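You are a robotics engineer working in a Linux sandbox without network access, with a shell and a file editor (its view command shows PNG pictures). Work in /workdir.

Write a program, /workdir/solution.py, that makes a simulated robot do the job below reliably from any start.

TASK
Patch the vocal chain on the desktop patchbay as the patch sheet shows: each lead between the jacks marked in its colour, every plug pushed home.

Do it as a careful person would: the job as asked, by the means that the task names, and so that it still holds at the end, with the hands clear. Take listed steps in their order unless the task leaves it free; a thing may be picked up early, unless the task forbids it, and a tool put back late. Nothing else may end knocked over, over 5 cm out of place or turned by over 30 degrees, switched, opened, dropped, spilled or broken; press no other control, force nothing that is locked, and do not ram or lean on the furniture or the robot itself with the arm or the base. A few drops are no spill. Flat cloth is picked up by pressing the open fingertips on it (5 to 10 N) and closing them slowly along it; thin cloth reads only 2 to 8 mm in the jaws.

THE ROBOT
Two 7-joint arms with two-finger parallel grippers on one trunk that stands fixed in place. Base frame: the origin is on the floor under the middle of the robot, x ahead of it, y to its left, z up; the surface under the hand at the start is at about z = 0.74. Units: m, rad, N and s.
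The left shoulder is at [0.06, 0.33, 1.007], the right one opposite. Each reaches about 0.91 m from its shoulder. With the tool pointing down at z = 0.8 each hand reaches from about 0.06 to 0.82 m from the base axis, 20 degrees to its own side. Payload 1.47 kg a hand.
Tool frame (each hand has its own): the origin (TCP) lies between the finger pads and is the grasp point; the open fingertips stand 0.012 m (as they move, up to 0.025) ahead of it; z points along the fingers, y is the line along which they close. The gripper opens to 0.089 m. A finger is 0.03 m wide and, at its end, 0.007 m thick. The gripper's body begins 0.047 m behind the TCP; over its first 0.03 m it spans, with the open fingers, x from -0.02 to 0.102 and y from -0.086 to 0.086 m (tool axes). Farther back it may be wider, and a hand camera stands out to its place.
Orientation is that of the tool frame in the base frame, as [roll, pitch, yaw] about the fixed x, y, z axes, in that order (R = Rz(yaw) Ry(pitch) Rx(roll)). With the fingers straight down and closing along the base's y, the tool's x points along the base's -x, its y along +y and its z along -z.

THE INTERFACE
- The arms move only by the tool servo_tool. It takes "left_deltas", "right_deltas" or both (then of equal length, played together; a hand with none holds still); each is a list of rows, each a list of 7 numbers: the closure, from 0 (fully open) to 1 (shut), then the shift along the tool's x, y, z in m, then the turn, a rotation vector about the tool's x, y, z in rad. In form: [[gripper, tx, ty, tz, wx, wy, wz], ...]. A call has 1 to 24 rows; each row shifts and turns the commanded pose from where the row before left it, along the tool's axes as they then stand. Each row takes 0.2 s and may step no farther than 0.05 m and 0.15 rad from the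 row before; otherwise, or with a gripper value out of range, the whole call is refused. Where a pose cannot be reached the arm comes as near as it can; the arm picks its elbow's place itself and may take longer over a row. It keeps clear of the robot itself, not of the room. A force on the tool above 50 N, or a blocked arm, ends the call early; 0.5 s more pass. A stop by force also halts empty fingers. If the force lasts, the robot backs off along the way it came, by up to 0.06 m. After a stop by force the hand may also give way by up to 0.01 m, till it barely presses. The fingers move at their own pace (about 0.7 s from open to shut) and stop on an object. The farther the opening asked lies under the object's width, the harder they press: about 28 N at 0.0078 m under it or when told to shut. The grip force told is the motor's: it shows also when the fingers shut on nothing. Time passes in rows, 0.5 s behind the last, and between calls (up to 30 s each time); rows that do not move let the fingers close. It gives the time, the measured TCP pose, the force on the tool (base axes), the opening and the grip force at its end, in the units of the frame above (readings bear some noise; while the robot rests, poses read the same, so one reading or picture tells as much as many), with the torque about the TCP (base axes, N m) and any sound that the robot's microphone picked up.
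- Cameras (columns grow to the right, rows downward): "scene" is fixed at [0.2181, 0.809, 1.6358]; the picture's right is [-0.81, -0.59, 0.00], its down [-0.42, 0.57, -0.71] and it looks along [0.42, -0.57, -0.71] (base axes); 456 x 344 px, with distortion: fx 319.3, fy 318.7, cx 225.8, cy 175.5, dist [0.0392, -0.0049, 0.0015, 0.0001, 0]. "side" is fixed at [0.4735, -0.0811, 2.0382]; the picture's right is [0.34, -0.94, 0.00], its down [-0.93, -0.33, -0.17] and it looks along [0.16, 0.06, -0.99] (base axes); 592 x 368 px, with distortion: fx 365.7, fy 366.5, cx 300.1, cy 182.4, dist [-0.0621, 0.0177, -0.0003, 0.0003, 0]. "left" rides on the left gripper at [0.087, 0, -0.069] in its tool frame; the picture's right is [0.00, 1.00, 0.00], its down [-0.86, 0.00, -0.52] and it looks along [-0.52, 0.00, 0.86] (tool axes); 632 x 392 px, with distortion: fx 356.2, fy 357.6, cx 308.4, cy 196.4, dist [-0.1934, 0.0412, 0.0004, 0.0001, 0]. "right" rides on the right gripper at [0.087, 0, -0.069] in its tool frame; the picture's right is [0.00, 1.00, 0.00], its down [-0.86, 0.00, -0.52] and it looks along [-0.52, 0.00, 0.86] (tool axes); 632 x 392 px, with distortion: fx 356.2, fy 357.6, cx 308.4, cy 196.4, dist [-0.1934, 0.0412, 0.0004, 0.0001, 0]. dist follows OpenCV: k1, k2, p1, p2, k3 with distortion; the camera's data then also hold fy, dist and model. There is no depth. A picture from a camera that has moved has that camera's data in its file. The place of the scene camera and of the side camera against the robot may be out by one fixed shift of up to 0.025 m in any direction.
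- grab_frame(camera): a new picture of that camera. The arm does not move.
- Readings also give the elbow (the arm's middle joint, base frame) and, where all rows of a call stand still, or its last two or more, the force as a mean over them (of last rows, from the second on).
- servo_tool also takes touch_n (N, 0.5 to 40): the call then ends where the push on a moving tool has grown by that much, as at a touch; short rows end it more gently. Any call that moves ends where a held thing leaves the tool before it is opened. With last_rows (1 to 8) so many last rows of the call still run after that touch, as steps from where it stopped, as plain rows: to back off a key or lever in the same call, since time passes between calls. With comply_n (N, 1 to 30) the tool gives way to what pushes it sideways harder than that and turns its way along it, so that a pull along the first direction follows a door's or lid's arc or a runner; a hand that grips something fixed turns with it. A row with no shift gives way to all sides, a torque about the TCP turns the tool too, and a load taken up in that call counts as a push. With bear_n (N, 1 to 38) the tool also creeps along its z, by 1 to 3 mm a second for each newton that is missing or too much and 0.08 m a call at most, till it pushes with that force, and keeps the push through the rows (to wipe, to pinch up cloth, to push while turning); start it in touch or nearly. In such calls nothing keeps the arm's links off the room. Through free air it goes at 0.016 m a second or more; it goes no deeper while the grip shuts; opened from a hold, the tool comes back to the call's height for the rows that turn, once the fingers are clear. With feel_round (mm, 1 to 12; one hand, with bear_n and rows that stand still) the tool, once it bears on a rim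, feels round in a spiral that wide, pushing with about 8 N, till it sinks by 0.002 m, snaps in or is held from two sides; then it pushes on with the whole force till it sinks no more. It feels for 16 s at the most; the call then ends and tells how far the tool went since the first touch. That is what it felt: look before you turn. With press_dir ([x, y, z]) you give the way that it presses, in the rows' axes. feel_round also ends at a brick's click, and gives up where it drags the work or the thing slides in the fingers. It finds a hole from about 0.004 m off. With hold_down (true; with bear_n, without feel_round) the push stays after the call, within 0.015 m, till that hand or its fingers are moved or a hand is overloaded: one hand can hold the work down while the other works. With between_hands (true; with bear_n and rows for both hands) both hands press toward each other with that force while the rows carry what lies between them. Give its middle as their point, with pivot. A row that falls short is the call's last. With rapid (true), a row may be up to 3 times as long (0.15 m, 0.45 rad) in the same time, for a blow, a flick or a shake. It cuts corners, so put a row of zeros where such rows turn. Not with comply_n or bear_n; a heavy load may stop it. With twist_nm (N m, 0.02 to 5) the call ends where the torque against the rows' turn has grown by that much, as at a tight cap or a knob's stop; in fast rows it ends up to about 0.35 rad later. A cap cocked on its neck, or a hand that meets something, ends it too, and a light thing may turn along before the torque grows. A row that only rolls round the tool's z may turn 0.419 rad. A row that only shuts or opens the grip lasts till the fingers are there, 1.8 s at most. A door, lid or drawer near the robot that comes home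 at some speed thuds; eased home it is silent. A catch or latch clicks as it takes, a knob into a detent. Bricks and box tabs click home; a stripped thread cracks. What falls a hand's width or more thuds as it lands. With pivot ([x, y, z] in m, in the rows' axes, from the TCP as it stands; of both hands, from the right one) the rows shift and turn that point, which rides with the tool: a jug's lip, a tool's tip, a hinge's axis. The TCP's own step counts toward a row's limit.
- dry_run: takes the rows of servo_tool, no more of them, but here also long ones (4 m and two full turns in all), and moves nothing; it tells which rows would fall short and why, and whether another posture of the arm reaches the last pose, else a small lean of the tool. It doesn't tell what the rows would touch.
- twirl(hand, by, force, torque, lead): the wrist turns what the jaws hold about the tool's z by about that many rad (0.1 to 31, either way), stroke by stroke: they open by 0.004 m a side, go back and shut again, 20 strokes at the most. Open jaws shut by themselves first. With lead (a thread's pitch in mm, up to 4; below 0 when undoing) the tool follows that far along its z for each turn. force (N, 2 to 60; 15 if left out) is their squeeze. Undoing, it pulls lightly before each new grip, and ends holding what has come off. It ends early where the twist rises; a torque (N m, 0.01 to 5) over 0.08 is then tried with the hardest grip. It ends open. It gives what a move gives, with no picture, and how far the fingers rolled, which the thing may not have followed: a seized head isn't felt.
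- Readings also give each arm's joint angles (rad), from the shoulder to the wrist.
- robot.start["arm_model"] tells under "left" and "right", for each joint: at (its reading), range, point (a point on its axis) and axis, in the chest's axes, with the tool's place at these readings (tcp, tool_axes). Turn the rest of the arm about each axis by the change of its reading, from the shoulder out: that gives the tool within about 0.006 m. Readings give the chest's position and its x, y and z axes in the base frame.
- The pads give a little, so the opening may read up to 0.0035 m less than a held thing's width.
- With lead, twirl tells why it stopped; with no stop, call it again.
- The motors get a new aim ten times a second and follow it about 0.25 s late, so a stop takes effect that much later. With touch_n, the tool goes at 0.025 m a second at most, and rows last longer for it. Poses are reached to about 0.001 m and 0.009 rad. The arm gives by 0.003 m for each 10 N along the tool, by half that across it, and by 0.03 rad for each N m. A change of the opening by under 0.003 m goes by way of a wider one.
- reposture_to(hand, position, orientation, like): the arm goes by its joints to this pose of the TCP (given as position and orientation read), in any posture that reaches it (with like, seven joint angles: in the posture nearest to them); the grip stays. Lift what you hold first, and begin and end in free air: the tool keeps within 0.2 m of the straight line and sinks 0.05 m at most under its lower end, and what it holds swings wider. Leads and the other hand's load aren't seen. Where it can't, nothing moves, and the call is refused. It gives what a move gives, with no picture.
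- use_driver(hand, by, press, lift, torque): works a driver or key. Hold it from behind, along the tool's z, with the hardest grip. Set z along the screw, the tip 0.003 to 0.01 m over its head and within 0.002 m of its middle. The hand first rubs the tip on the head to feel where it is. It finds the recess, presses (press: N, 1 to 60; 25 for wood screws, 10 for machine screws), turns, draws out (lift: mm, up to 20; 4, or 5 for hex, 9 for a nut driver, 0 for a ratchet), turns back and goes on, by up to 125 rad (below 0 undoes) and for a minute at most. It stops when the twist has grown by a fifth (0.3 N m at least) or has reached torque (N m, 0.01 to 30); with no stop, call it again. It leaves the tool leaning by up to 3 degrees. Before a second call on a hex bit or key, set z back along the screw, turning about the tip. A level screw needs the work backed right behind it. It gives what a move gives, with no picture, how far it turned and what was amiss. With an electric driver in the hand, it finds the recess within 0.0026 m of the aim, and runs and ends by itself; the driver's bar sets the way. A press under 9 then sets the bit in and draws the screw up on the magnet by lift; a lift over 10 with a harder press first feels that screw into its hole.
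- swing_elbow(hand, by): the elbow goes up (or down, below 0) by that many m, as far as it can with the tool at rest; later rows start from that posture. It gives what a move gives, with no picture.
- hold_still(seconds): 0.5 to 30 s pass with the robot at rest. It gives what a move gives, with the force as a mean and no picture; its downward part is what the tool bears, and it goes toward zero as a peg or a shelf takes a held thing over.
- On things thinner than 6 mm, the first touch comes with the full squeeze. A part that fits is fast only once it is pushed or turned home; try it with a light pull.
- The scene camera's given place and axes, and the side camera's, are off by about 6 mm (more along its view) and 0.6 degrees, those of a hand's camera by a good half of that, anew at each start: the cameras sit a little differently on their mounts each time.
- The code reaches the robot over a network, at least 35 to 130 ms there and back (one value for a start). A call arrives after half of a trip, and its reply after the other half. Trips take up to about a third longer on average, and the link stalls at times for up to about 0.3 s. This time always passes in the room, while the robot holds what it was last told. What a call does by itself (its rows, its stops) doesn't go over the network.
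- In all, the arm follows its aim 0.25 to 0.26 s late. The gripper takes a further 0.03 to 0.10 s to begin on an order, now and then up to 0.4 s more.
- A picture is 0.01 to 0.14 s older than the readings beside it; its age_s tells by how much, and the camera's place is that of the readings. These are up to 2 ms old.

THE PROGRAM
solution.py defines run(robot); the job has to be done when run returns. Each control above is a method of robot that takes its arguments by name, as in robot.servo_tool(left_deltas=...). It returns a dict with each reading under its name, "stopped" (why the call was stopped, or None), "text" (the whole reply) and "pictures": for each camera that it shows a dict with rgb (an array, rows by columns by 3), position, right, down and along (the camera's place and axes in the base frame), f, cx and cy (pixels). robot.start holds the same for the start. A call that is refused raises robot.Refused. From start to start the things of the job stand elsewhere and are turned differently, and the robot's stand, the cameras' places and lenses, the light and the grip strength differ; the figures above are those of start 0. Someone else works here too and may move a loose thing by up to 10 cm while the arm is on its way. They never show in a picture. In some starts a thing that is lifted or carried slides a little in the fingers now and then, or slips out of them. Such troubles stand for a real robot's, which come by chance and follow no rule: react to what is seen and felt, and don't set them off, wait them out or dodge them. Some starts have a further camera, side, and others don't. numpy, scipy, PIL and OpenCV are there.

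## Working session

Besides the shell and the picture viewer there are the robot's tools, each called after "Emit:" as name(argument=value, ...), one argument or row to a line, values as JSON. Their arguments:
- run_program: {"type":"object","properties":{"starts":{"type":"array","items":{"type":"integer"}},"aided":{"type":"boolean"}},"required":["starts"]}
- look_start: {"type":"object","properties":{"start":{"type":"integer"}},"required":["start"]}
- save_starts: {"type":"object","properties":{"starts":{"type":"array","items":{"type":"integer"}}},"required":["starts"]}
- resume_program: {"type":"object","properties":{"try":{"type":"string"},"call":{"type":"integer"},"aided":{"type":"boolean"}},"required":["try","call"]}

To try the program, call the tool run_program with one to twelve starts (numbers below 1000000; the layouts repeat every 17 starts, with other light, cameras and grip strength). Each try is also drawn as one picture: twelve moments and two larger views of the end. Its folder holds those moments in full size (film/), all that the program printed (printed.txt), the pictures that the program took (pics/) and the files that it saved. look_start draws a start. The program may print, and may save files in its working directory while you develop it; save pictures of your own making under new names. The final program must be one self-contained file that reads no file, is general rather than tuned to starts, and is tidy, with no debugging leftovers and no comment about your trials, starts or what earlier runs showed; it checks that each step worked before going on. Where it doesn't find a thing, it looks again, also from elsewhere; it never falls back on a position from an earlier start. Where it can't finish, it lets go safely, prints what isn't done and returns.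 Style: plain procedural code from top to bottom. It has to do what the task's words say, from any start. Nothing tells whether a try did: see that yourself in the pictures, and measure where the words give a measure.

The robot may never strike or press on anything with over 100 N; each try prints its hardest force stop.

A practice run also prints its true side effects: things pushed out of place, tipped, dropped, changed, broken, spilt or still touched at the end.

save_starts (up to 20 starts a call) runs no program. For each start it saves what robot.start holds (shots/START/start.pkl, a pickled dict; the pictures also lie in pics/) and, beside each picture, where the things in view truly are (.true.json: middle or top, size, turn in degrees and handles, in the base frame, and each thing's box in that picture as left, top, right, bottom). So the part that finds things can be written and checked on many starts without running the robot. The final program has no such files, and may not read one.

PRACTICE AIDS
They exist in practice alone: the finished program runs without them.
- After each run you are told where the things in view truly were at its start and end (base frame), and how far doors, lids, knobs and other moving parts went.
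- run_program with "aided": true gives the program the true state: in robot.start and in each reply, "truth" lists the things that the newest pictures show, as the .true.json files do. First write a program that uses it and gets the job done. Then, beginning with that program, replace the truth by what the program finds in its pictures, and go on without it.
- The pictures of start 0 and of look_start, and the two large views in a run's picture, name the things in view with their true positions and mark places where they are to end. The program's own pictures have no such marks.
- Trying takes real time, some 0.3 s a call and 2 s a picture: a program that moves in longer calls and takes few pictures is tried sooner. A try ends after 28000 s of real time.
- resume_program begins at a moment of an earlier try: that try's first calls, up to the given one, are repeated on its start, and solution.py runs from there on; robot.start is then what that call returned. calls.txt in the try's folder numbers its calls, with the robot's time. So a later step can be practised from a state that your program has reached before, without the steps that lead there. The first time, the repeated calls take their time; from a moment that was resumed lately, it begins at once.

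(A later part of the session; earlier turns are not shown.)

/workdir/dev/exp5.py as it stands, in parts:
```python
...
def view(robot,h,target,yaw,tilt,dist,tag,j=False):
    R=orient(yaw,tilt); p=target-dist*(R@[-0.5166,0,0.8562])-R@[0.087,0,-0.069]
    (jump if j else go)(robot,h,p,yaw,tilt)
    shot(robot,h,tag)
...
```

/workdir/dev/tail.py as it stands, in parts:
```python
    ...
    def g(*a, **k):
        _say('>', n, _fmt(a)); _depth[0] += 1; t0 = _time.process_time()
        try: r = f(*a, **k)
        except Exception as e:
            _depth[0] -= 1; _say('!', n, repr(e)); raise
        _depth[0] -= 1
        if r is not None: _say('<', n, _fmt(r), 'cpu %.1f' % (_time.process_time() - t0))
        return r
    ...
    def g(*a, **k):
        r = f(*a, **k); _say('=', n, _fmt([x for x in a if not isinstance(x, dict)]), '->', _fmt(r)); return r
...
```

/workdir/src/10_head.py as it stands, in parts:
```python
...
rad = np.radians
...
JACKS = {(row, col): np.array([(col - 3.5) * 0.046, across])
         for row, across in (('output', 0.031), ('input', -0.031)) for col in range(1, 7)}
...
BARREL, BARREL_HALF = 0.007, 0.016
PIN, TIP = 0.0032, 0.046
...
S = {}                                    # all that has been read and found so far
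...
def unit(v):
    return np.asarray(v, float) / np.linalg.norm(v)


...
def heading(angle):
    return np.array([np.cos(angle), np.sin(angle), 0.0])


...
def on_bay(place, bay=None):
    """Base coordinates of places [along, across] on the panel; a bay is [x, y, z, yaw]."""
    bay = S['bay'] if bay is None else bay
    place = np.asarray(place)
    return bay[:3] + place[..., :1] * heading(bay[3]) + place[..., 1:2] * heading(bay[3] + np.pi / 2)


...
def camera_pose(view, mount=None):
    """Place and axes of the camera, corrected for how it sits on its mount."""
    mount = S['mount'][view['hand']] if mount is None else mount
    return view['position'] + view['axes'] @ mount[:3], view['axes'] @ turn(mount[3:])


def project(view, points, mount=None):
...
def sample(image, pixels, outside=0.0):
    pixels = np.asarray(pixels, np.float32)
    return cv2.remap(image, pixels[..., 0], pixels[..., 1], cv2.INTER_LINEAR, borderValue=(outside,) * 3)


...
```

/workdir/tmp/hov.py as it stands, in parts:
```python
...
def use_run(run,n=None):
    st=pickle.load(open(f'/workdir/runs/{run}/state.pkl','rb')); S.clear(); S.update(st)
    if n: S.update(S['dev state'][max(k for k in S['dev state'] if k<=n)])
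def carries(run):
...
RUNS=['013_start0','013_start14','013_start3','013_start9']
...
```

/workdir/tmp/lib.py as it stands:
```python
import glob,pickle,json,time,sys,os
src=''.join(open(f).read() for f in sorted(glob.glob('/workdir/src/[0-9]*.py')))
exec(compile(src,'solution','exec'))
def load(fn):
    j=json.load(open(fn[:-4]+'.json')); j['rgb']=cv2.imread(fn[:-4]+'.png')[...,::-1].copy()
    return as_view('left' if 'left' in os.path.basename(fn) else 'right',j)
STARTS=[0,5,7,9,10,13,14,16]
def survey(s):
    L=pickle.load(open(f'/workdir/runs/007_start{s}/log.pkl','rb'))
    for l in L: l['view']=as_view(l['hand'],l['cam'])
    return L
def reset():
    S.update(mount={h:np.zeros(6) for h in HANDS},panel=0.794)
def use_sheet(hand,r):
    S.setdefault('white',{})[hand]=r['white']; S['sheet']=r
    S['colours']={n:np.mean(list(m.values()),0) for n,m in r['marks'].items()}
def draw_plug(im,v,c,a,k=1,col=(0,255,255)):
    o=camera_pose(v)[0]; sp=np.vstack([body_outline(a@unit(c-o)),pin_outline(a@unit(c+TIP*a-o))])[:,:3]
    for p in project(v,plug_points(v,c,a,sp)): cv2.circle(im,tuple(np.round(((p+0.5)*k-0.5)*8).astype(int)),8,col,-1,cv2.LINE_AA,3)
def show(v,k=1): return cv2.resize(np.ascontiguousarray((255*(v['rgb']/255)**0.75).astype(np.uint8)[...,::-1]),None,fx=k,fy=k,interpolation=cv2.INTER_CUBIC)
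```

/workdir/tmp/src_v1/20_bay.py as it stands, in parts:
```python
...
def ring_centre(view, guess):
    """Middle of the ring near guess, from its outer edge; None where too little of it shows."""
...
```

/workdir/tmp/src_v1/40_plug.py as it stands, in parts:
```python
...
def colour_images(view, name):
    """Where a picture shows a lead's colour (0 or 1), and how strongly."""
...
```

```bash
cd /workdir && cat > tmp/u1.py <<'EOF'
exec(open('/workdir/tmp/hov.py').read().split("if __name__")[0])
def dataset():
    D=[]
    for run in RUNS:
        use_run(run)
        for c in carries(run):
            if run=='013_start9' and c['take'] in (234,272): continue
            vs=[load(c['F'][n]) for n in [c['take']]+c['pics'][:2]]
            tr=[]
            for n,v in zip([c['take']]+c['pics'][:2],vs):
                o,R=v['tool']; t=min([t for t in S['dev truth'][n] if 'plug' in t['name']],key=lambda t:np.linalg.norm(t['centre']-o)); tr.append(t)
            D.append(dict(run=run,c={k:v for k,v in c.items() if k!='F'},vs=vs,tr=tr,S={k:S[k] for k in ('mount','white','colours')}))
    return D
D=dataset(); pickle.dump(D,open('/workdir/tmp/hov.pkl','wb'))
print(len(D)); print(D[0]['tr'])
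tiles=[]
for d in D:
    S.update(d['S'])
    for v in d['vs'][1:]:
        o,R=v['tool']; im=show(v,2); im=(255*(im/255)**0.7).astype(np.uint8)
        tiles.append(im[2*155:2*370,2*285:2*333])
while len(tiles)%20: tiles.append(0*tiles[0])
cv2.imwrite('/workdir/tmp/g.png',np.vstack([np.hstack(tiles[i:i+20]) for i in range(0,len(tiles),20)]))
EOF
python tmp/u1.py
```

```text
29
[{'name': 'purple patch plug', 'centre': [0.353, 0.175, 0.748], 'size': [0.014, 0.014, 0.072], 'yaw': -179.0, 'tilt': 87, 'foot_top_z': [0.738, 0.758]}, {'name': 'purple patch plug', 'centre': [0.463, -0.089, 0.889], 'size': [0.014, 0.014, 0.072], 'yaw': -87.0, 'tilt': 1, 'foot_top_z': [0.852, 0.925]}, {'name': 'purple patch plug', 'centre': [0.543, -0.099, 0.845], 'size': [0.014, 0.014, 0.072], 'yaw': -87.0, 'tilt': 2, 'foot_top_z': [0.809, 0.881]}]
```

View /workdir/tmp/g.png

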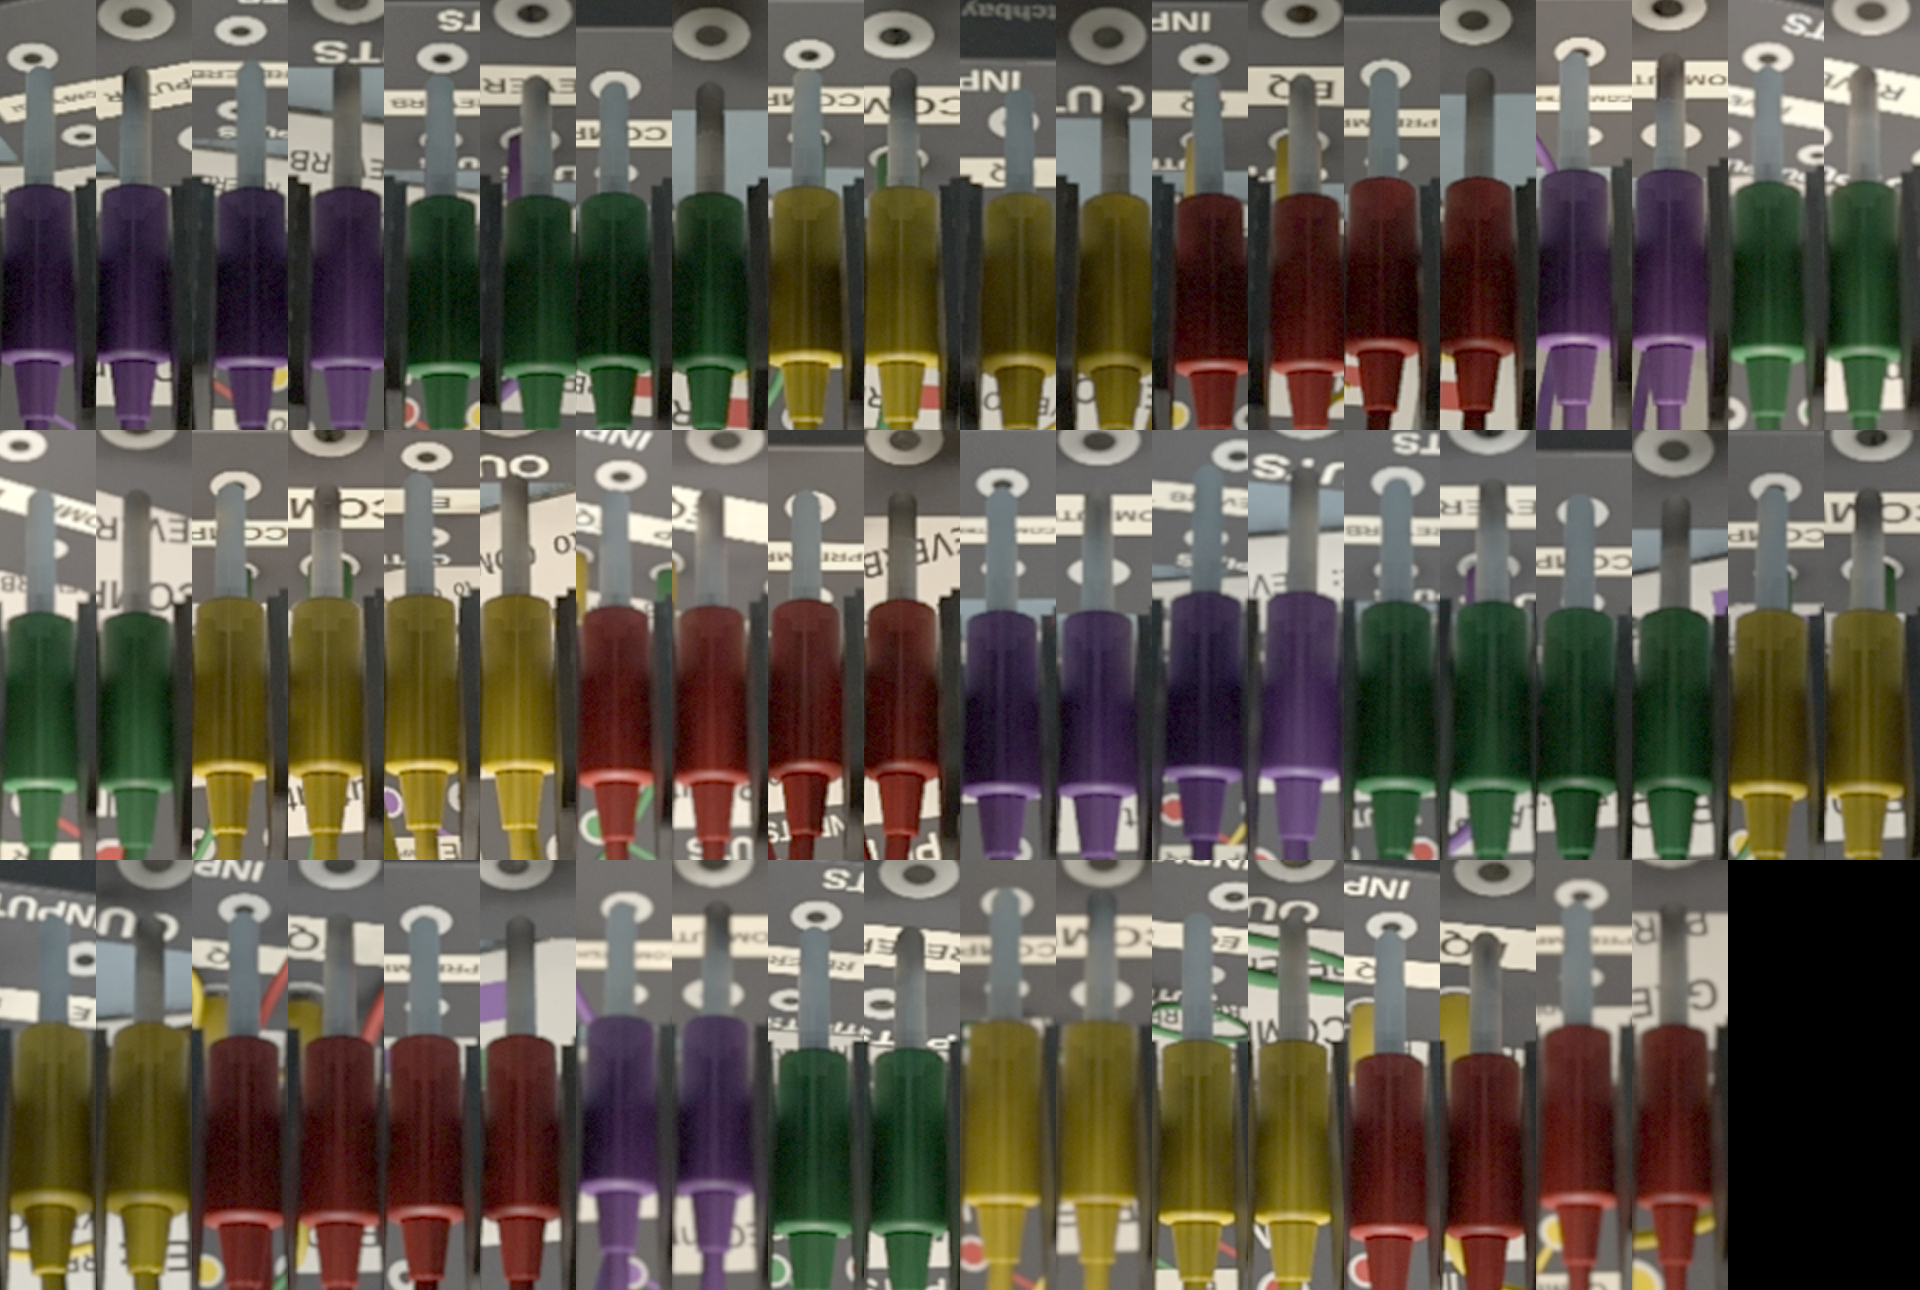

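```bash
cd /workdir && cat > tmp/u2.py <<'EOF'
exec(open('/workdir/tmp/lib.py').read())
D=pickle.load(open('/workdir/tmp/hov.pkl','rb'))
def slide_in_fingers(view, name, held, reach=rad(20), ret=False):
    origin, frame = view['tool']
    along, across, swing = (m.ravel() for m in np.meshgrid(np.arange(-0.008, 0.0081, 0.0004), np.arange(-0.003, 0.0031, 0.001),
                                                           np.arange(-reach, reach + 1e-6, rad(0.5))))
    axis0 = frame @ held[1]; side = unit(np.cross(axis0, np.cross(frame[:, 1], axis0))); front0 = np.cross(side, axis0)
    centres = origin + frame @ held[0] + along[:, None] * axis0 + across[:, None] * front0
    axes = np.cos(swing)[:, None] * axis0 + np.sin(swing)[:, None] * front0
    fronts = np.cross(side, axes)
    def shades(image, s, radius, angles, ds=0):
        a = rad(angles)
        pts = (centres[:, None] + (s + 0 * a)[None, :, None] * axes[:, None] + (radius * np.sin(a))[None, :, None] * side
               + (radius * np.cos(a))[None, :, None] * fronts[:, None])
        return project(view, pts)
    rgb = np.log(view['soft'] + 8)
    strength = colour_images(view, name)[1] / (view['soft'].mean(2) + 8)
    A = np.linspace(-45, 45, 7)
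    px = shades(None, -BARREL_HALF, BARREL, A); d = np.array([0, 1.2])
    rear = (sample(rgb, px + d) - sample(rgb, px - d)).mean(2)
    rear = np.tanh(rear / 0.6).mean(1)
    px = shades(None, BARREL_HALF, BARREL - 0.0004, A)
    front = np.tanh((sample(strength, px + d) - sample(strength, px - d)) / 0.4).mean(1)
    ball = centres + (TIP - PIN) * axes
    pb = project(view, ball); r = PIN * view['f'][0] / np.linalg.norm(ball - camera_pose(view)[0], axis=1)
    r = np.linalg.norm(project(view, ball + PIN * side) - pb, axis=1)
    a = rad(np.linspace(-80, 80, 11)); n = np.column_stack([np.sin(a), -np.cos(a)])
    own = sample(rgb, pb[:, None] + np.array([[0, 0], [0, 3], [2, 1], [-2, 1]])).mean(1, keepdims=True)
    def unlike(k):
        diff = sample(rgb, pb[:, None] + (r[:, None, None] + k) * n) - own
        tint = diff - diff.mean(2, keepdims=True)
        return np.tanh(np.sqrt(diff.mean(2) ** 2 + 4 * np.sum(tint ** 2, 2)) / 0.3)
    tip = (unlike(1.3) - unlike(-1.3)).mean(1)
    score = rear + front + 1.5 * tip - 0.02 * (along / 0.004) ** 2 - 0.05 * (across / 0.002) ** 2 - 0.02 * (swing / rad(8)) ** 2
    b = np.argmax(score)
    return along[b], across[b], swing[b], rear[b], front[b], tip[b]
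for d in D:
    S.update(d['S']); c=d['c']; out=[]
    for v,t in list(zip(d['vs'],d['tr']))[1:]:
        t0=time.time(); r=slide_in_fingers(v,c['name'],c['held'])
        out.append('s %4.1f u %4.1f a %5.1f | %.2f %.2f %.2f t%d'%(r[0]*1000,r[1]*1000,np.degrees(r[2]),*r[3:],t['tilt']))
    print(d['run'][4:],c['name'][0],c['take'],'   '.join(out),'%.1fs'%(time.time()-t0))
EOF
python tmp/u2.py
```

```text
start0 p 96 s  1.2 u -3.0 a   1.0 | 0.81 0.46 0.56 t1   s -0.8 u  1.0 a  -8.0 | 0.81 0.56 0.21 t2 0.1s
start0 p 195 s -0.4 u  0.0 a  -7.5 | 0.93 0.56 0.40 t1   s -0.8 u  1.0 a  -8.5 | 0.81 0.62 0.18 t1 0.1s
start0 g 255 s -0.4 u -1.0 a  -6.5 | 0.95 0.60 0.31 t2   s  0.8 u -3.0 a   0.5 | 0.85 0.58 0.43 t2 0.1s
start0 g 298 s  0.8 u -2.0 a   0.0 | 0.89 0.57 0.61 t1   s  0.8 u -2.0 a   0.0 | 0.80 0.51 0.44 t1 0.1s
start0 y 358 s -0.8 u  1.0 a  -7.5 | 0.93 0.88 0.23 t1   s  0.8 u -2.0 a   1.5 | 0.88 0.70 0.40 t2 0.1s
start0 y 402 s  0.4 u -1.0 a   0.5 | 0.73 0.78 0.57 t2   s -1.2 u  1.0 a  -4.5 | 0.63 0.79 0.38 t2 0.1s
start0 r 479 s  0.8 u -3.0 a   2.0 | 0.86 0.78 0.51 t2   s  0.4 u -2.0 a  -1.0 | 0.91 0.78 0.46 t2 0.1s
start0 r 524 s  0.8 u -2.0 a  -0.5 | 0.89 0.89 0.70 t1   s  0.8 u -2.0 a   1.0 | 0.69 0.82 0.42 t1 0.1s
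start14 p 95 s  0.8 u -2.0 a   0.5 | 0.79 0.31 0.62 t2   s  0.0 u -1.0 a  -3.5 | 0.81 0.55 0.27 t2 0.1s
start14 g 214 s  0.8 u -3.0 a   1.0 | 0.80 0.52 0.55 t1   s -1.2 u  1.0 a  -7.0 | 0.89 0.50 0.19 t1 0.1s
start14 g 260 s -0.4 u -1.0 a  -5.0 | 0.89 0.57 0.26 t2   s -1.2 u  0.0 a  -9.0 | 0.81 0.53 0.37 t2 0.1s
start14 y 321 s  0.8 u -2.0 a   0.5 | 0.90 0.77 0.59 t2   s -0.4 u  0.0 a  -3.5 | 0.85 0.74 0.26 t2 0.1s
start14 y 458 s  0.8 u -3.0 a   2.0 | 0.87 0.77 0.57 t2   s  0.4 u -2.0 a   0.5 | 0.81 0.76 0.43 t2 0.1s
start14 r 522 s  0.8 u -3.0 a   1.0 | 0.85 0.80 0.46 t2   s  0.4 u -2.0 a  -0.5 | 0.85 0.83 0.30 t2 0.1s
start14 r 611 s  0.8 u -2.0 a   0.0 | 0.85 0.84 0.50 t2   s  0.8 u -2.0 a   0.0 | 0.78 0.82 0.33 t1 0.1s
start3 p 95 s  0.8 u -2.0 a  -0.5 | 0.87 0.31 0.56 t2   s  0.0 u -1.0 a  -4.0 | 0.81 0.57 0.22 t1 0.1s
start3 p 177 s -0.4 u  0.0 a  -8.0 | 0.91 0.54 0.22 t2   s -0.8 u  1.0 a  -8.5 | 0.78 0.60 0.15 t2 0.1s
start3 g 235 s  1.2 u -3.0 a   1.0 | 0.82 0.48 0.64 t2   s -0.4 u  0.0 a  -6.5 | 0.85 0.65 0.24 t2 0.1s
start3 g 323 s  0.8 u -2.0 a  -0.5 | 0.84 0.55 0.41 t2   s -1.2 u  1.0 a  -6.0 | 0.75 0.64 0.31 t2 0.1s
start3 y 379 s  1.2 u -3.0 a   2.5 | 0.85 0.75 0.53 t2   s  0.0 u -1.0 a  -2.0 | 0.83 0.75 0.48 t2 0.1s
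start3 y 423 s  0.8 u -2.0 a   0.0 | 0.71 0.73 0.58 t2   s  0.0 u -1.0 a  -1.5 | 0.68 0.81 0.27 t2 0.1s
start3 r 486 s  0.8 u -3.0 a   1.5 | 0.82 0.73 0.48 t2   s  0.4 u -2.0 a   0.5 | 0.80 0.67 0.27 t2 0.1s
start3 r 571 s  1.2 u -3.0 a   0.5 | 0.91 0.78 0.68 t2   s  0.0 u -1.0 a  -2.5 | 0.81 0.86 0.28 t1 0.1s
start9 p 94 s  0.4 u -1.0 a  -1.0 | 0.80 0.36 0.55 t2   s  0.8 u -2.0 a   0.0 | 0.72 0.45 0.25 t2 0.1s
start9 g 177 s  0.8 u -3.0 a   1.0 | 0.82 0.59 0.61 t2   s  0.0 u -1.0 a  -2.5 | 0.84 0.62 0.30 t1 0.1s
start9 y 381 s  0.0 u -1.0 a   0.0 | 0.80 0.77 0.28 t9   s -0.8 u  0.0 a  -2.0 | 0.76 0.73 0.21 t9 0.1s
start9 y 438 s -0.8 u  0.0 a  -6.5 | 0.92 0.83 0.31 t2   s  0.4 u -2.0 a   0.0 | 0.83 0.66 0.39 t2 0.1s
start9 r 516 s  0.8 u -3.0 a   1.5 | 0.82 0.78 0.44 t2   s  0.4 u -2.0 a  -1.0 | 0.85 0.81 0.26 t1 0.1s
start9 r 604 s  0.4 u -2.0 a  -0.5 | 0.83 0.53 0.51 t2   s  0.0 u -2.0 a  -2.5 | 0.74 0.79 0.26 t1 0.1s
```

```bash
cd /workdir && cat > tmp/u3.py <<'EOF'
exec(open('/workdir/tmp/lib.py').read())
D=pickle.load(open('/workdir/tmp/hov.pkl','rb'))
def feats(view,name,held):
    origin, frame = view['tool']
    c=origin+frame@held[0]; ax=frame@held[1]; side=unit(np.cross(ax,np.cross(frame[:,1],ax))); fr=np.cross(side,ax)
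    rgb = np.log(view['soft'] + 8)
    strength = colour_images(view, name)[1] / (view['soft'].mean(2) + 8)
    a=rad(np.linspace(-45,45,7)); off=np.arange(-16,16.01,0.25); sh=off[:,None,None]*np.array([0,1.0]); d=np.array([0,1.2])
    def rim(s,r): return project(view,c+s*ax+r*(np.sin(a)[:,None]*side+np.cos(a)[:,None]*fr))+sh
    px=rim(-BARREL_HALF,BARREL); rear=np.tanh((sample(rgb,px+d)-sample(rgb,px-d)).mean(2)/1.5).mean(1)
    px=rim(BARREL_HALF,BARREL); front=np.tanh((sample(strength,px+d)-sample(strength,px-d))/1).mean(1)
    ball=c+(TIP-PIN)*ax; pb=project(view,ball)+sh; r=np.linalg.norm(project(view,ball+PIN*side)-project(view,ball))
    b=rad(np.linspace(-70,70,11)); n=np.column_stack([np.sin(b),-np.cos(b)])
    own = sample(rgb, pb + np.array([[0, -2], [0, 3], [2, 1], [-2, 1]])).mean(1, keepdims=True)
    def unlike(k):
        diff = sample(rgb, pb + (r + k) * n) - own
        tint = diff - diff.mean(2, keepdims=True)
        return np.tanh(np.sqrt(diff.mean(2) ** 2 + 4 * np.sum(tint ** 2, 2)) / 0.3)
    tip=(unlike(1.3)-unlike(-1.3)).mean(1)
    return [(off[np.argmax(f)],f.max()) for f in (rear,front,tip)]
A=[]
for d in D:
    S.update(d['S']); c=d['c']; out=[]; row=[]
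    for v,t in list(zip(d['vs'],d['tr'])):
        r=feats(v,c['name'],c['held']); row.append([x[0] for x in r])
        out.append(' '.join('%5.1f(%.2f)'%x for x in r))
    A.append(row)
    print(d['run'][9:].ljust(2),c['name'][0],'%3d'%c['take'],'a%.0f'%np.degrees(np.arctan2(c['held'][1][0],c['held'][1][2])),' | '.join(out))
print(np.median(A,0))
EOF
python tmp/u3.py
```

```text
0  p  96 a26   2.8(0.03)   0.8(0.27)   0.0(0.45) |  -2.5(0.54)   2.0(0.26)   0.2(0.59) |  -2.2(0.45)   1.8(0.28) -14.2(0.38)
0  p 195 a30   9.5(0.01)   0.8(0.26)  -0.2(0.40) |  -2.5(0.60)   2.2(0.25)   1.8(0.46) |  -2.0(0.43)   2.5(0.26)   0.8(0.45)
0  g 255 a26   3.2(0.07)   1.2(0.27)   0.5(0.49) |  -1.8(0.64)   2.8(0.27)  -0.2(0.55) |  -1.2(0.52)   2.2(0.27)   2.0(0.45)
0  g 298 a21   4.2(0.06)   1.5(0.30)   0.5(0.42) |  -1.5(0.59)   2.0(0.28)   1.2(0.61) |  -1.2(0.44)   2.2(0.27)   0.5(0.48)
0  y 358 a25   3.5(0.07)   0.8(0.48)   0.8(0.39) |  -1.8(0.62)   2.0(0.50)  -1.0(0.37) |  -1.0(0.54)   1.8(0.40)  -0.5(0.43)
0  y 402 a16   5.5(0.14)   0.8(0.46)   0.0(0.49) |  -0.5(0.40)   1.8(0.42)   0.2(0.58) |  -0.5(0.29)   2.0(0.45)   6.8(0.41)
0  r 479 a26   3.5(0.07)   1.5(0.57)   0.5(0.51) |  -1.0(0.62)   2.5(0.44)   0.0(0.54) |  -0.8(0.55)   2.5(0.46)   2.5(0.50)
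0  r 524 a22   4.5(0.09)   1.2(0.62)   0.8(0.43) |  -1.0(0.54)   2.0(0.54)   1.8(0.71) |  -1.0(0.37)   2.2(0.55)   0.0(0.45)
14 p  95 a26   3.2(0.04)   0.8(0.27)  -0.2(0.38) |  -2.2(0.54)   2.0(0.15)   0.0(0.65) |  -1.8(0.45)   1.8(0.25) -11.5(0.40)
14 g 214 a25   4.0(0.05)   1.2(0.27)   0.0(0.42) |  -1.5(0.60)   2.8(0.24)   1.2(0.59) |  -1.0(0.51)   2.2(0.22) -16.0(0.38)
14 g 260 a29   8.8(0.01)   1.5(0.28)   0.0(0.41) |  -1.2(0.54)   3.2(0.26) -16.0(0.38) |  -0.8(0.43)   3.5(0.27)   0.0(0.59)
14 y 321 a24   4.2(0.10)   0.8(0.48)   0.8(0.39) |  -1.0(0.55)   1.8(0.42)   0.8(0.57) |  -0.8(0.46)   1.8(0.36) -14.0(0.33)
14 y 458 a29   3.8(0.05)   1.2(0.46)   1.5(0.48) |  -1.0(0.59)   2.5(0.47)   0.2(0.58) |  -0.8(0.48)   2.5(0.48)   0.5(0.46)
14 r 522 a26   4.0(0.07)   1.5(0.52)   0.2(0.39) |  -1.2(0.59)   2.5(0.46)   1.0(0.50) |  -1.0(0.50)   2.2(0.46) -13.8(0.40)
14 r 611 a21   5.0(0.12)   1.5(0.61)   0.2(0.55) |  -0.8(0.50)   2.2(0.49)   0.8(0.53) |  -0.8(0.41)   2.5(0.52)   0.8(0.35)
3  p  95 a26   3.0(0.02)   1.2(0.26)   1.2(0.39) |  -2.5(0.56)   2.5(0.21)   0.8(0.59) |  -2.2(0.47)   2.2(0.25) -12.0(0.41)
3  p 177 a29   7.5(0.01)   1.2(0.23)   0.5(0.32) |  -2.8(0.57)   3.2(0.24)  -0.2(0.55) |  -2.2(0.42)   2.8(0.26)   0.8(0.43)
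3  g 235 a25   3.2(0.05)   1.2(0.25)   0.5(0.47) |  -2.5(0.58)   2.2(0.23)   0.5(0.69) |  -2.0(0.47)   2.2(0.30)  -0.8(0.44)
3  g 323 a21   5.0(0.08)   1.2(0.28)   0.5(0.43) |  -1.2(0.48)   2.2(0.27)   0.5(0.46) |  -1.5(0.38)   2.8(0.29)   8.2(0.29)
3  y 379 a25   4.0(0.06)   0.2(0.46)   0.5(0.41) |  -1.5(0.55)   2.0(0.44)  -0.5(0.51) |  -1.0(0.47)   1.8(0.38)   3.5(0.51)
3  y 423 a18   5.8(0.14)   1.0(0.45)  -0.5(0.32) |  -1.0(0.39)   2.8(0.39)   1.8(0.61) |  -0.5(0.35)   3.0(0.41) -13.5(0.38)
3  r 486 a25   4.2(0.06)   1.8(0.52)   0.8(0.44) |  -1.2(0.57)   2.8(0.40)   0.2(0.55) |  -0.8(0.50)   2.2(0.33) -13.0(0.38)
3  r 571 a24   4.8(0.07)   1.8(0.60)   1.0(0.36) |  -1.2(0.55)   2.8(0.49)   1.2(0.70) |  -0.8(0.43)   3.0(0.53)   0.2(0.37)
9  p  94 a25   4.2(0.05)   1.0(0.24)   0.5(0.38) |  -2.2(0.48)   2.0(0.17)   1.2(0.58) |  -1.8(0.39)   2.0(0.21)   0.0(0.35)
9  g 177 a25   3.5(0.07)   1.5(0.27)   1.0(0.49) |  -1.5(0.57)   2.8(0.29)   1.0(0.65) |  -1.2(0.46)   2.8(0.30) -14.8(0.39)
9  y 381 a26   4.8(0.02)   1.0(0.41)   1.2(0.32) |   1.0(0.42)   2.2(0.39)  -6.2(0.39) |   1.2(0.39)   2.0(0.38)  -7.0(0.31)
9  y 438 a29   3.5(0.05)   1.0(0.46)   0.0(0.37) |  -1.0(0.57)   2.8(0.45)   0.0(0.47) |  -0.5(0.45)   2.8(0.45)   1.8(0.44)
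9  r 516 a25   3.2(0.03)   1.8(0.56)   1.0(0.42) |  -1.2(0.58)   2.8(0.44)   0.2(0.53) |  -1.0(0.49)   2.5(0.45)   2.5(0.31)
9  r 604 a28   4.5(0.04)   2.2(0.50)   1.8(0.44) |  -1.2(0.50)   3.8(0.47)   1.8(0.55) |  -1.0(0.40)   3.8(0.44)   4.8(0.29)
[[ 4.25  1.25  0.5 ]
 [-1.25  2.5   0.5 ]
 [-1.    2.25  0.  ]]
```

```bash
cd /workdir && cat > tmp/u4.py <<'EOF'
exec(open('/workdir/tmp/lib.py').read())
D=pickle.load(open('/workdir/tmp/hov.pkl','rb'))
E=[]
for d in D:
    if d['c']['take']==381: continue
    c,a=d['c']['held']; v=d['vs'][0]; o,R=v['tool']
    pitch_fit=np.degrees(np.arccos(-(R@a)[2])); row=[d['tr'][0]['tilt']-pitch_fit]
    for v,t in zip(d['vs'],d['tr']):
        o,R=v['tool']; row+=list(1000*((np.array(t['centre'])-o)@R-(c+0.01*a)))
    row+=[np.degrees(np.arcsin(a[1])), np.degrees(np.arccos(-(R@a)[2])), t['tilt']]
    E.append(row)
E=np.array(E); np.set_printoptions(precision=2,suppress=True,linewidth=200); print(E.mean(0)); print(E.std(0))
EOF
python tmp/u4.py
```

```text
[ 1.09 -0.24 -0.02  0.01 -0.6  -0.02 -0.24 -0.66 -0.06 -0.19 -0.11  0.86  1.64]
[0.37 0.47 0.48 0.45 0.43 0.31 0.55 0.39 0.47 0.5  0.82 0.35 0.48]
```

```bash
cd /workdir && cat > tmp/new_slide.py <<'EOF'
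def plug_after_sliding(view, name, held, with_pin=True):
    """The pose in the jaws of a plug that points down, sought round the pose it had; None if it does not show."""
    origin, frame = view['tool']
    along, across, swing = (m.reshape(-1, 1) for m in np.meshgrid(
        np.linspace(-0.008, 0.008, 41), np.linspace(-0.003, 0.003, 5), rad(np.linspace(-20, 20, 81))))
    front = unit(np.cross([0, 1, 0], held[1]))
    centres, axes = held[0] + along * held[1] + across * front, np.cos(swing) * held[1] + np.sin(swing) * front
    fronts, side = np.cos(swing) * front - np.sin(swing) * held[1], np.cross(held[1], front)
    shades, fan = np.log(view['soft'] + 8), rad(np.linspace(-1, 1, 9))[:, None]

    def pixels(points):
        return project(view, origin + points @ frame.T)

    def step_over_rim(image, at, full):
        rim = pixels((centres + at * axes)[:, None] + BARREL * (np.sin(45 * fan) * side + np.cos(45 * fan) * fronts[:, None]))
        return np.tanh((sample(image, rim + [0, 1.2]) - sample(image, rim - [0, 1.2])) / full).mean(1)

    # The barrel's rear rim catches the light, its colour ends at the front rim, and the pin is of one shade.
    scores = [step_over_rim(shades.mean(2), -0.0155, 0.9),
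              step_over_rim(colour_images(view, name)[1] / (view['soft'].mean(2) + 8), 0.0151, 0.4)]
    if with_pin:
        ball = (centres + (TIP - PIN) * axes)[:, None]
        own = sample(shades, pixels(ball - np.linspace(0, 0.008, 5)[:, None] * axes[:, None])).mean(1, keepdims=True)
        radius = np.linalg.norm(pixels(ball + PIN * side) - pixels(ball), axis=2, keepdims=True)
        arc = np.hstack([np.sin(70 * fan), -np.cos(70 * fan)])
        inside, outside = (np.tanh(contrast(sample(shades, pixels(ball) + (radius + k) * arc) - own) / 0.3).mean(1)
                           for k in (-1.6, 1.0))
        scores.append(1.5 * (outside - inside))
    cost = np.hstack([along / 0.015, across / 0.005, swing / rad(40)])
    total = np.sum(scores, axis=0) - np.sum(cost ** 2, axis=1)
    best, unmoved = np.argmax(total), np.linalg.norm(cost * [15, 5, 25], axis=1) < 1.01
    if DBG: return centres[best], axes[best], [s[best] for s in scores], total[best]-total[unmoved].max()
    if min(score[best] for score in scores) < 0.25:
        return None
    return held if total[unmoved].max() > total[best] - 0.15 else (centres[best], axes[best])


def contrast(change):
    """Size of a change in log colour, in which a change of tint counts double."""
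    tint = change - change.mean(-1, keepdims=True)
    return np.sqrt(change.mean(-1) ** 2 + 4 * np.sum(tint ** 2, axis=-1))
EOF
cat > tmp/u5.py <<'EOF'
exec(open('/workdir/tmp/lib.py').read()); exec(open('/workdir/tmp/new_slide.py').read()); DBG=True
D=pickle.load(open('/workdir/tmp/hov.pkl','rb')); rng=np.random.default_rng(0)
def rep(r,h):
    f=unit(np.cross([0,1,0],h[1])); e=(r[0]+TIP*r[1]-h[0]-TIP*h[1])*1000
    return 'tip %4.1f %4.1f a %5.1f (%s) %.2f'%(e@f,e@h[1],np.degrees(np.arcsin(r[1]@f)),' '.join('%.2f'%x for x in r[2]),r[3])
for d in D:
    S.update(d['S']); c=d['c']; h=c['held']; t0=time.time()
    f=unit(np.cross([0,1,0],h[1])); a=rad(rng.choice([-12,-7,7,12])); s=rng.uniform(-0.004,0.004)
    h2=(h[0]+s*h[1]+rng.uniform(-0.001,0.001)*f,np.cos(a)*h[1]+np.sin(a)*f)
    print(d['run'][9:].ljust(2),c['name'][0],'%3d'%c['take'],rep(plug_after_sliding(d['vs'][1],c['name'],h),h),'|',rep(plug_after_sliding(d['vs'][1],c['name'],h2),h),'|',rep(plug_after_sliding(d['vs'][2],c['name'],h,False),h))
print(time.time()-t0)
EOF
python tmp/u5.py
```

```text
0  p  96 tip -0.4  0.4 a  -0.5 (0.75 0.52 0.91) 0.00 | tip -0.4  0.5 a   0.0 (0.76 0.55 0.92) 1.98 | tip  0.8  0.4 a   1.0 (0.65 0.58) 0.00
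0  p 195 tip -1.6 -0.0 a  -2.0 (0.82 0.56 0.73) 0.02 | tip -0.9 -0.3 a  -2.5 (0.81 0.55 0.73) 1.23 | tip -1.2 -0.0 a  -1.5 (0.64 0.59) 0.00
0  g 255 tip  0.4 -0.0 a   0.5 (0.84 0.57 0.77) 0.00 | tip  0.1  0.2 a   1.5 (0.81 0.60 0.78) 1.11 | tip -0.0  0.0 a  -0.0 (0.75 0.60) 0.00
0  g 298 tip -0.4 -0.0 a  -0.5 (0.80 0.62 0.96) 0.00 | tip -0.1 -0.4 a  -1.0 (0.80 0.61 0.98) 1.62 | tip -0.0  0.0 a   0.0 (0.65 0.59) 0.00
0  y 358 tip  0.4 -0.0 a   0.5 (0.82 0.88 0.46) 0.00 | tip  0.6 -0.0 a   0.5 (0.82 0.88 0.48) 1.80 | tip  0.8 -0.0 a   1.0 (0.76 0.76) 0.00
0  y 402 tip  0.4 -0.0 a   0.5 (0.60 0.81 0.80) 0.00 | tip  0.7 -0.6 a  -0.5 (0.58 0.81 0.80) 1.94 | tip  0.8 -0.0 a   1.0 (0.45 0.83) 0.00
0  r 479 tip -0.0  0.0 a  -0.0 (0.81 0.82 0.74) 0.00 | tip -0.1  0.2 a   0.5 (0.82 0.83 0.74) 1.77 | tip  1.2 -0.0 a   1.5 (0.77 0.80) 0.00
0  r 524 tip -0.8 -0.0 a  -1.0 (0.69 0.90 1.09) 0.00 | tip -0.9 -0.0 a  -0.5 (0.76 0.85 1.11) 1.64 | tip  0.4 -0.0 a   0.5 (0.56 0.91) 0.00
14 p  95 tip  0.0 -0.0 a   0.0 (0.72 0.36 1.02) 0.00 | tip -0.0  0.2 a  -0.0 (0.75 0.36 1.02) 1.58 | tip -0.4 -0.0 a  -0.5 (0.67 0.53) 0.00
14 g 214 tip -0.4 -0.0 a  -0.5 (0.82 0.51 0.89) 0.00 | tip -0.2 -0.4 a  -1.0 (0.82 0.54 0.87) 1.22 | tip  0.4 -0.0 a   0.5 (0.74 0.50) 0.00
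14 g 260 tip -1.2 -0.4 a  -1.5 (0.76 0.59 0.52) 0.01 | tip -1.2 -0.3 a  -1.5 (0.77 0.57 0.53) 1.34 | tip -1.2 -0.4 a  -1.5 (0.64 0.60) 0.00
14 y 321 tip -0.0  0.0 a   0.0 (0.76 0.79 0.79) 0.00 | tip  0.1 -0.1 a  -0.5 (0.73 0.80 0.79) 1.43 | tip  0.8 -0.0 a   1.0 (0.68 0.73) 0.00
14 y 458 tip  0.0  0.0 a  -0.0 (0.79 0.84 0.87) 0.00 | tip  0.2 -0.1 a   1.0 (0.78 0.82 0.89) 2.34 | tip  1.2 -0.0 a   1.5 (0.70 0.84) 0.00
14 r 522 tip -0.4 -0.0 a  -0.5 (0.80 0.82 0.75) 0.00 | tip -0.2 -0.2 a   0.0 (0.79 0.84 0.75) 1.33 | tip  0.8 -0.0 a   1.0 (0.72 0.83) 0.00
14 r 611 tip -0.0  0.0 a  -0.0 (0.67 0.87 0.82) 0.00 | tip  0.4 -0.5 a  -0.5 (0.71 0.87 0.82) 0.97 | tip  0.8 -0.0 a   1.0 (0.61 0.86) 0.00
3  p  95 tip -0.8 -0.0 a  -1.0 (0.77 0.48 0.85) 0.00 | tip -0.6 -0.1 a  -1.0 (0.75 0.48 0.85) 1.07 | tip -1.2 -0.0 a  -1.5 (0.69 0.56) 0.00
3  p 177 tip  0.4 -0.0 a   0.5 (0.68 0.48 0.83) 0.00 | tip  0.1  0.3 a   1.5 (0.68 0.52 0.85) 1.18 | tip -1.2 -0.0 a  -1.5 (0.63 0.57) 0.00
3  g 235 tip  0.0  0.0 a   0.0 (0.74 0.54 1.11) 0.00 | tip -0.4  0.3 a  -0.5 (0.80 0.50 1.12) 2.10 | tip -0.8 -0.0 a  -1.0 (0.70 0.65) 0.00
3  g 323 tip -0.0  0.0 a  -0.0 (0.69 0.60 0.73) 0.00 | tip  0.0 -0.2 a  -0.0 (0.68 0.61 0.73) 0.78 | tip -1.2 -0.4 a  -1.5 (0.58 0.62) 0.01
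3  y 379 tip  0.8 -0.0 a   1.0 (0.75 0.83 0.80) 0.00 | tip  0.7  0.1 a   1.0 (0.77 0.83 0.80) 1.78 | tip  0.8 -0.0 a   1.0 (0.68 0.73) 0.00
3  y 423 tip -0.4 -0.4 a  -0.5 (0.58 0.76 0.91) 0.00 | tip -0.2 -0.5 a  -1.0 (0.58 0.75 0.91) 1.32 | tip -0.4 -0.4 a  -0.5 (0.53 0.79) 0.00
3  r 486 tip  0.4 -0.0 a   0.5 (0.80 0.72 0.82) 0.00 | tip  0.3 -0.4 a   0.0 (0.78 0.76 0.80) 1.53 | tip  1.2 -0.0 a   1.5 (0.72 0.63) 0.00
3  r 571 tip -0.4 -0.4 a  -0.5 (0.75 0.84 1.07) 0.00 | tip -0.2 -0.4 a  -1.0 (0.77 0.87 1.09) 1.61 | tip -0.4 -0.4 a  -0.5 (0.64 0.89) 0.00
9  p  94 tip -0.8 -0.0 a  -1.0 (0.70 0.42 0.94) 0.00 | tip -1.5  0.6 a  -0.0 (0.70 0.40 0.94) 0.76 | tip -0.4 -0.0 a  -0.5 (0.59 0.49) 0.00
9  g 177 tip -0.4 -0.0 a  -0.5 (0.78 0.63 0.95) 0.00 | tip -0.5 -0.0 a   0.0 (0.78 0.63 0.96) 1.35 | tip  0.4 -0.0 a   0.5 (0.68 0.63) 0.00
9  y 381 tip  4.4 -0.2 a   5.5 (0.62 0.77 0.54) 0.31 | tip  4.1  0.0 a   5.5 (0.62 0.76 0.54) 0.79 | tip  4.4 -0.2 a   5.5 (0.57 0.76) 0.14
9  y 438 tip  0.0  0.0 a   0.0 (0.77 0.81 0.67) 0.00 | tip  0.9 -0.4 a  -0.5 (0.79 0.79 0.67) 2.04 | tip -0.8 -0.4 a  -1.0 (0.67 0.81) 0.00
9  r 516 tip  0.0  0.0 a   0.0 (0.79 0.80 0.76) 0.00 | tip -0.2  0.1 a   0.5 (0.80 0.81 0.76) 1.68 | tip  0.8 -0.0 a   1.0 (0.71 0.80) 0.00
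9  r 604 tip -0.8 -0.4 a  -1.0 (0.71 0.82 0.82) 0.00 | tip -1.0 -0.2 a  -0.5 (0.72 0.82 0.83) 2.12 | tip -1.2 -0.4 a  -1.5 (0.61 0.80) 0.00
0.2349684238433838
```

```bash
cd /workdir && cat > tmp/u6.py <<'EOF'
exec(open('/workdir/tmp/hov.py').read().split("if __name__")[0])
E=[]
for run in RUNS:
    use_run(run)
    for c in carries(run):
        if run=='013_start9' and c['take'] in (234,272,381): continue
        n=c['pics'][1]; use_run(run,n); v=load(c['F'][n]); j=on_bay(JACKS[c['jack']]); r=ring_centre(v,j)
        T=S['dev truth']; b=[t for k in sorted(T) if k<=n for t in T[k] if 'bay' in t['name']][-1]
        m=c['pics'][-1]; o,R=load(c['F'][m])['tool']; seat=min([t for t in T[m] if 'plug' in t['name']],key=lambda t:np.linalg.norm(t['centre']-o))['centre']
        o,R=v['tool']; t=min([t for t in T[n] if 'plug' in t['name']],key=lambda t:np.linalg.norm(t['centre']-o))['centre']
        fit=o+R@(c['held'][0]+0.01*c['held'][1]); yaw=np.arctan2(R[0,1],-R[1,1]); A=np.array([heading(yaw),heading(yaw+np.pi/2)])
        if r is None: print(run,n,'no ring'); continue
        row=np.r_[A@(j-seat),A@(r-seat),A@(fit-t)]*1000; E.append(row); print(run,n,c['hand'],row.round(1),'FEEL' if len(c['pics'])>3 else '')
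E=np.array(E); print(E.mean(0).round(2),E.std(0).round(2)); print((E[:,:2]-E[:,4:]).std(0),(E[:,2:4]-E[:,4:]).std(0))
EOF
python tmp/u6.py
```

```text
013_start0 100 right [-0.2  0.1 -0.4  0.1 -0.1 -0.4] 
013_start0 199 left [-0.2  0.   0.7  0.  -0.3 -0. ] 
013_start0 259 left [-0.3 -0.7  0.7 -0.8 -0.1  0.2] 
013_start0 302 right [-0.5 -0.  -0.5 -0.5  0.7 -0.5] 
013_start0 362 right [-0.4  0.2 -0.4 -0.2  0.4 -0.9] 
013_start0 406 left [-0.  -0.6  0.8 -0.9  0.9 -0.5] 
013_start0 483 left [ 0.1 -0.5  1.6 -0.8  0.4 -0.2] FEEL
013_start0 528 right [-0.   0.  -0.   0.2  0.5 -0.5] 
013_start14 99 right [ 0.3  0.5  0.3  0.3  0.7 -0.9] 
013_start14 218 left [-0.  -0.1  1.2 -0.8  0.2 -0.2] 
013_start14 264 left [-0.9  0.4  0.1 -0.3  0.1 -0.5] 
013_start14 325 right [-0.   0.7 -0.3  0.4  0.9  0.1] 
013_start14 462 right [-1.4  0.5 -0.3 -0.2  0.9 -0.3] 
013_start14 526 left [-1.   0.8  0.  -0.4 -0.2 -0.2] FEEL
013_start14 615 right [-1.6  0.8 -0.2  0.2  1.2  0.2] FEEL
013_start3 99 right [0.7 0.2 0.8 0.4 1.3 0.6] 
013_start3 181 left [ 0.6 -0.6  0.3 -0.2  0.8 -0.3] 
013_start3 239 left [ 0.5 -0.2 -0.1 -0.3  0.6  0.1] 
013_start3 327 right [0.9 0.  0.3 0.8 0.9 0.7] 
013_start3 383 right [ 0.1  1.1  0.1  0.3 -0.6 -0.3] 
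013_start3 427 left [ 0.1  0.9 -0.1  0.6  0.9  0.4] FEEL
013_start3 490 left [-0.1 -0.3  0.1 -0.7  0.   0.3] 
013_start3 575 right [ 0.1 -0.3 -0.3  0.8  0.5  1. ] 
013_start9 98 right [1.2 0.2 0.5 0.4 0.7 0.6] 
013_start9 181 left [ 0.5  0.   0.4 -0.5  0.2 -0.3] 
013_start9 442 left [ 1.5  1.   1.   0.4  0.9 -0.3] 
013_start9 520 left [ 1.   0.5  1.1  0.1  0.9 -0.1] 
013_start9 608 right [1.  1.1 0.9 0.5 0.8 0.6] 
[ 0.06  0.21  0.29 -0.04  0.5  -0.06] [0.73 0.52 0.54 0.5  0.47 0.47]
[0.75711621 0.70662284] [0.70514263 0.50576652]
```

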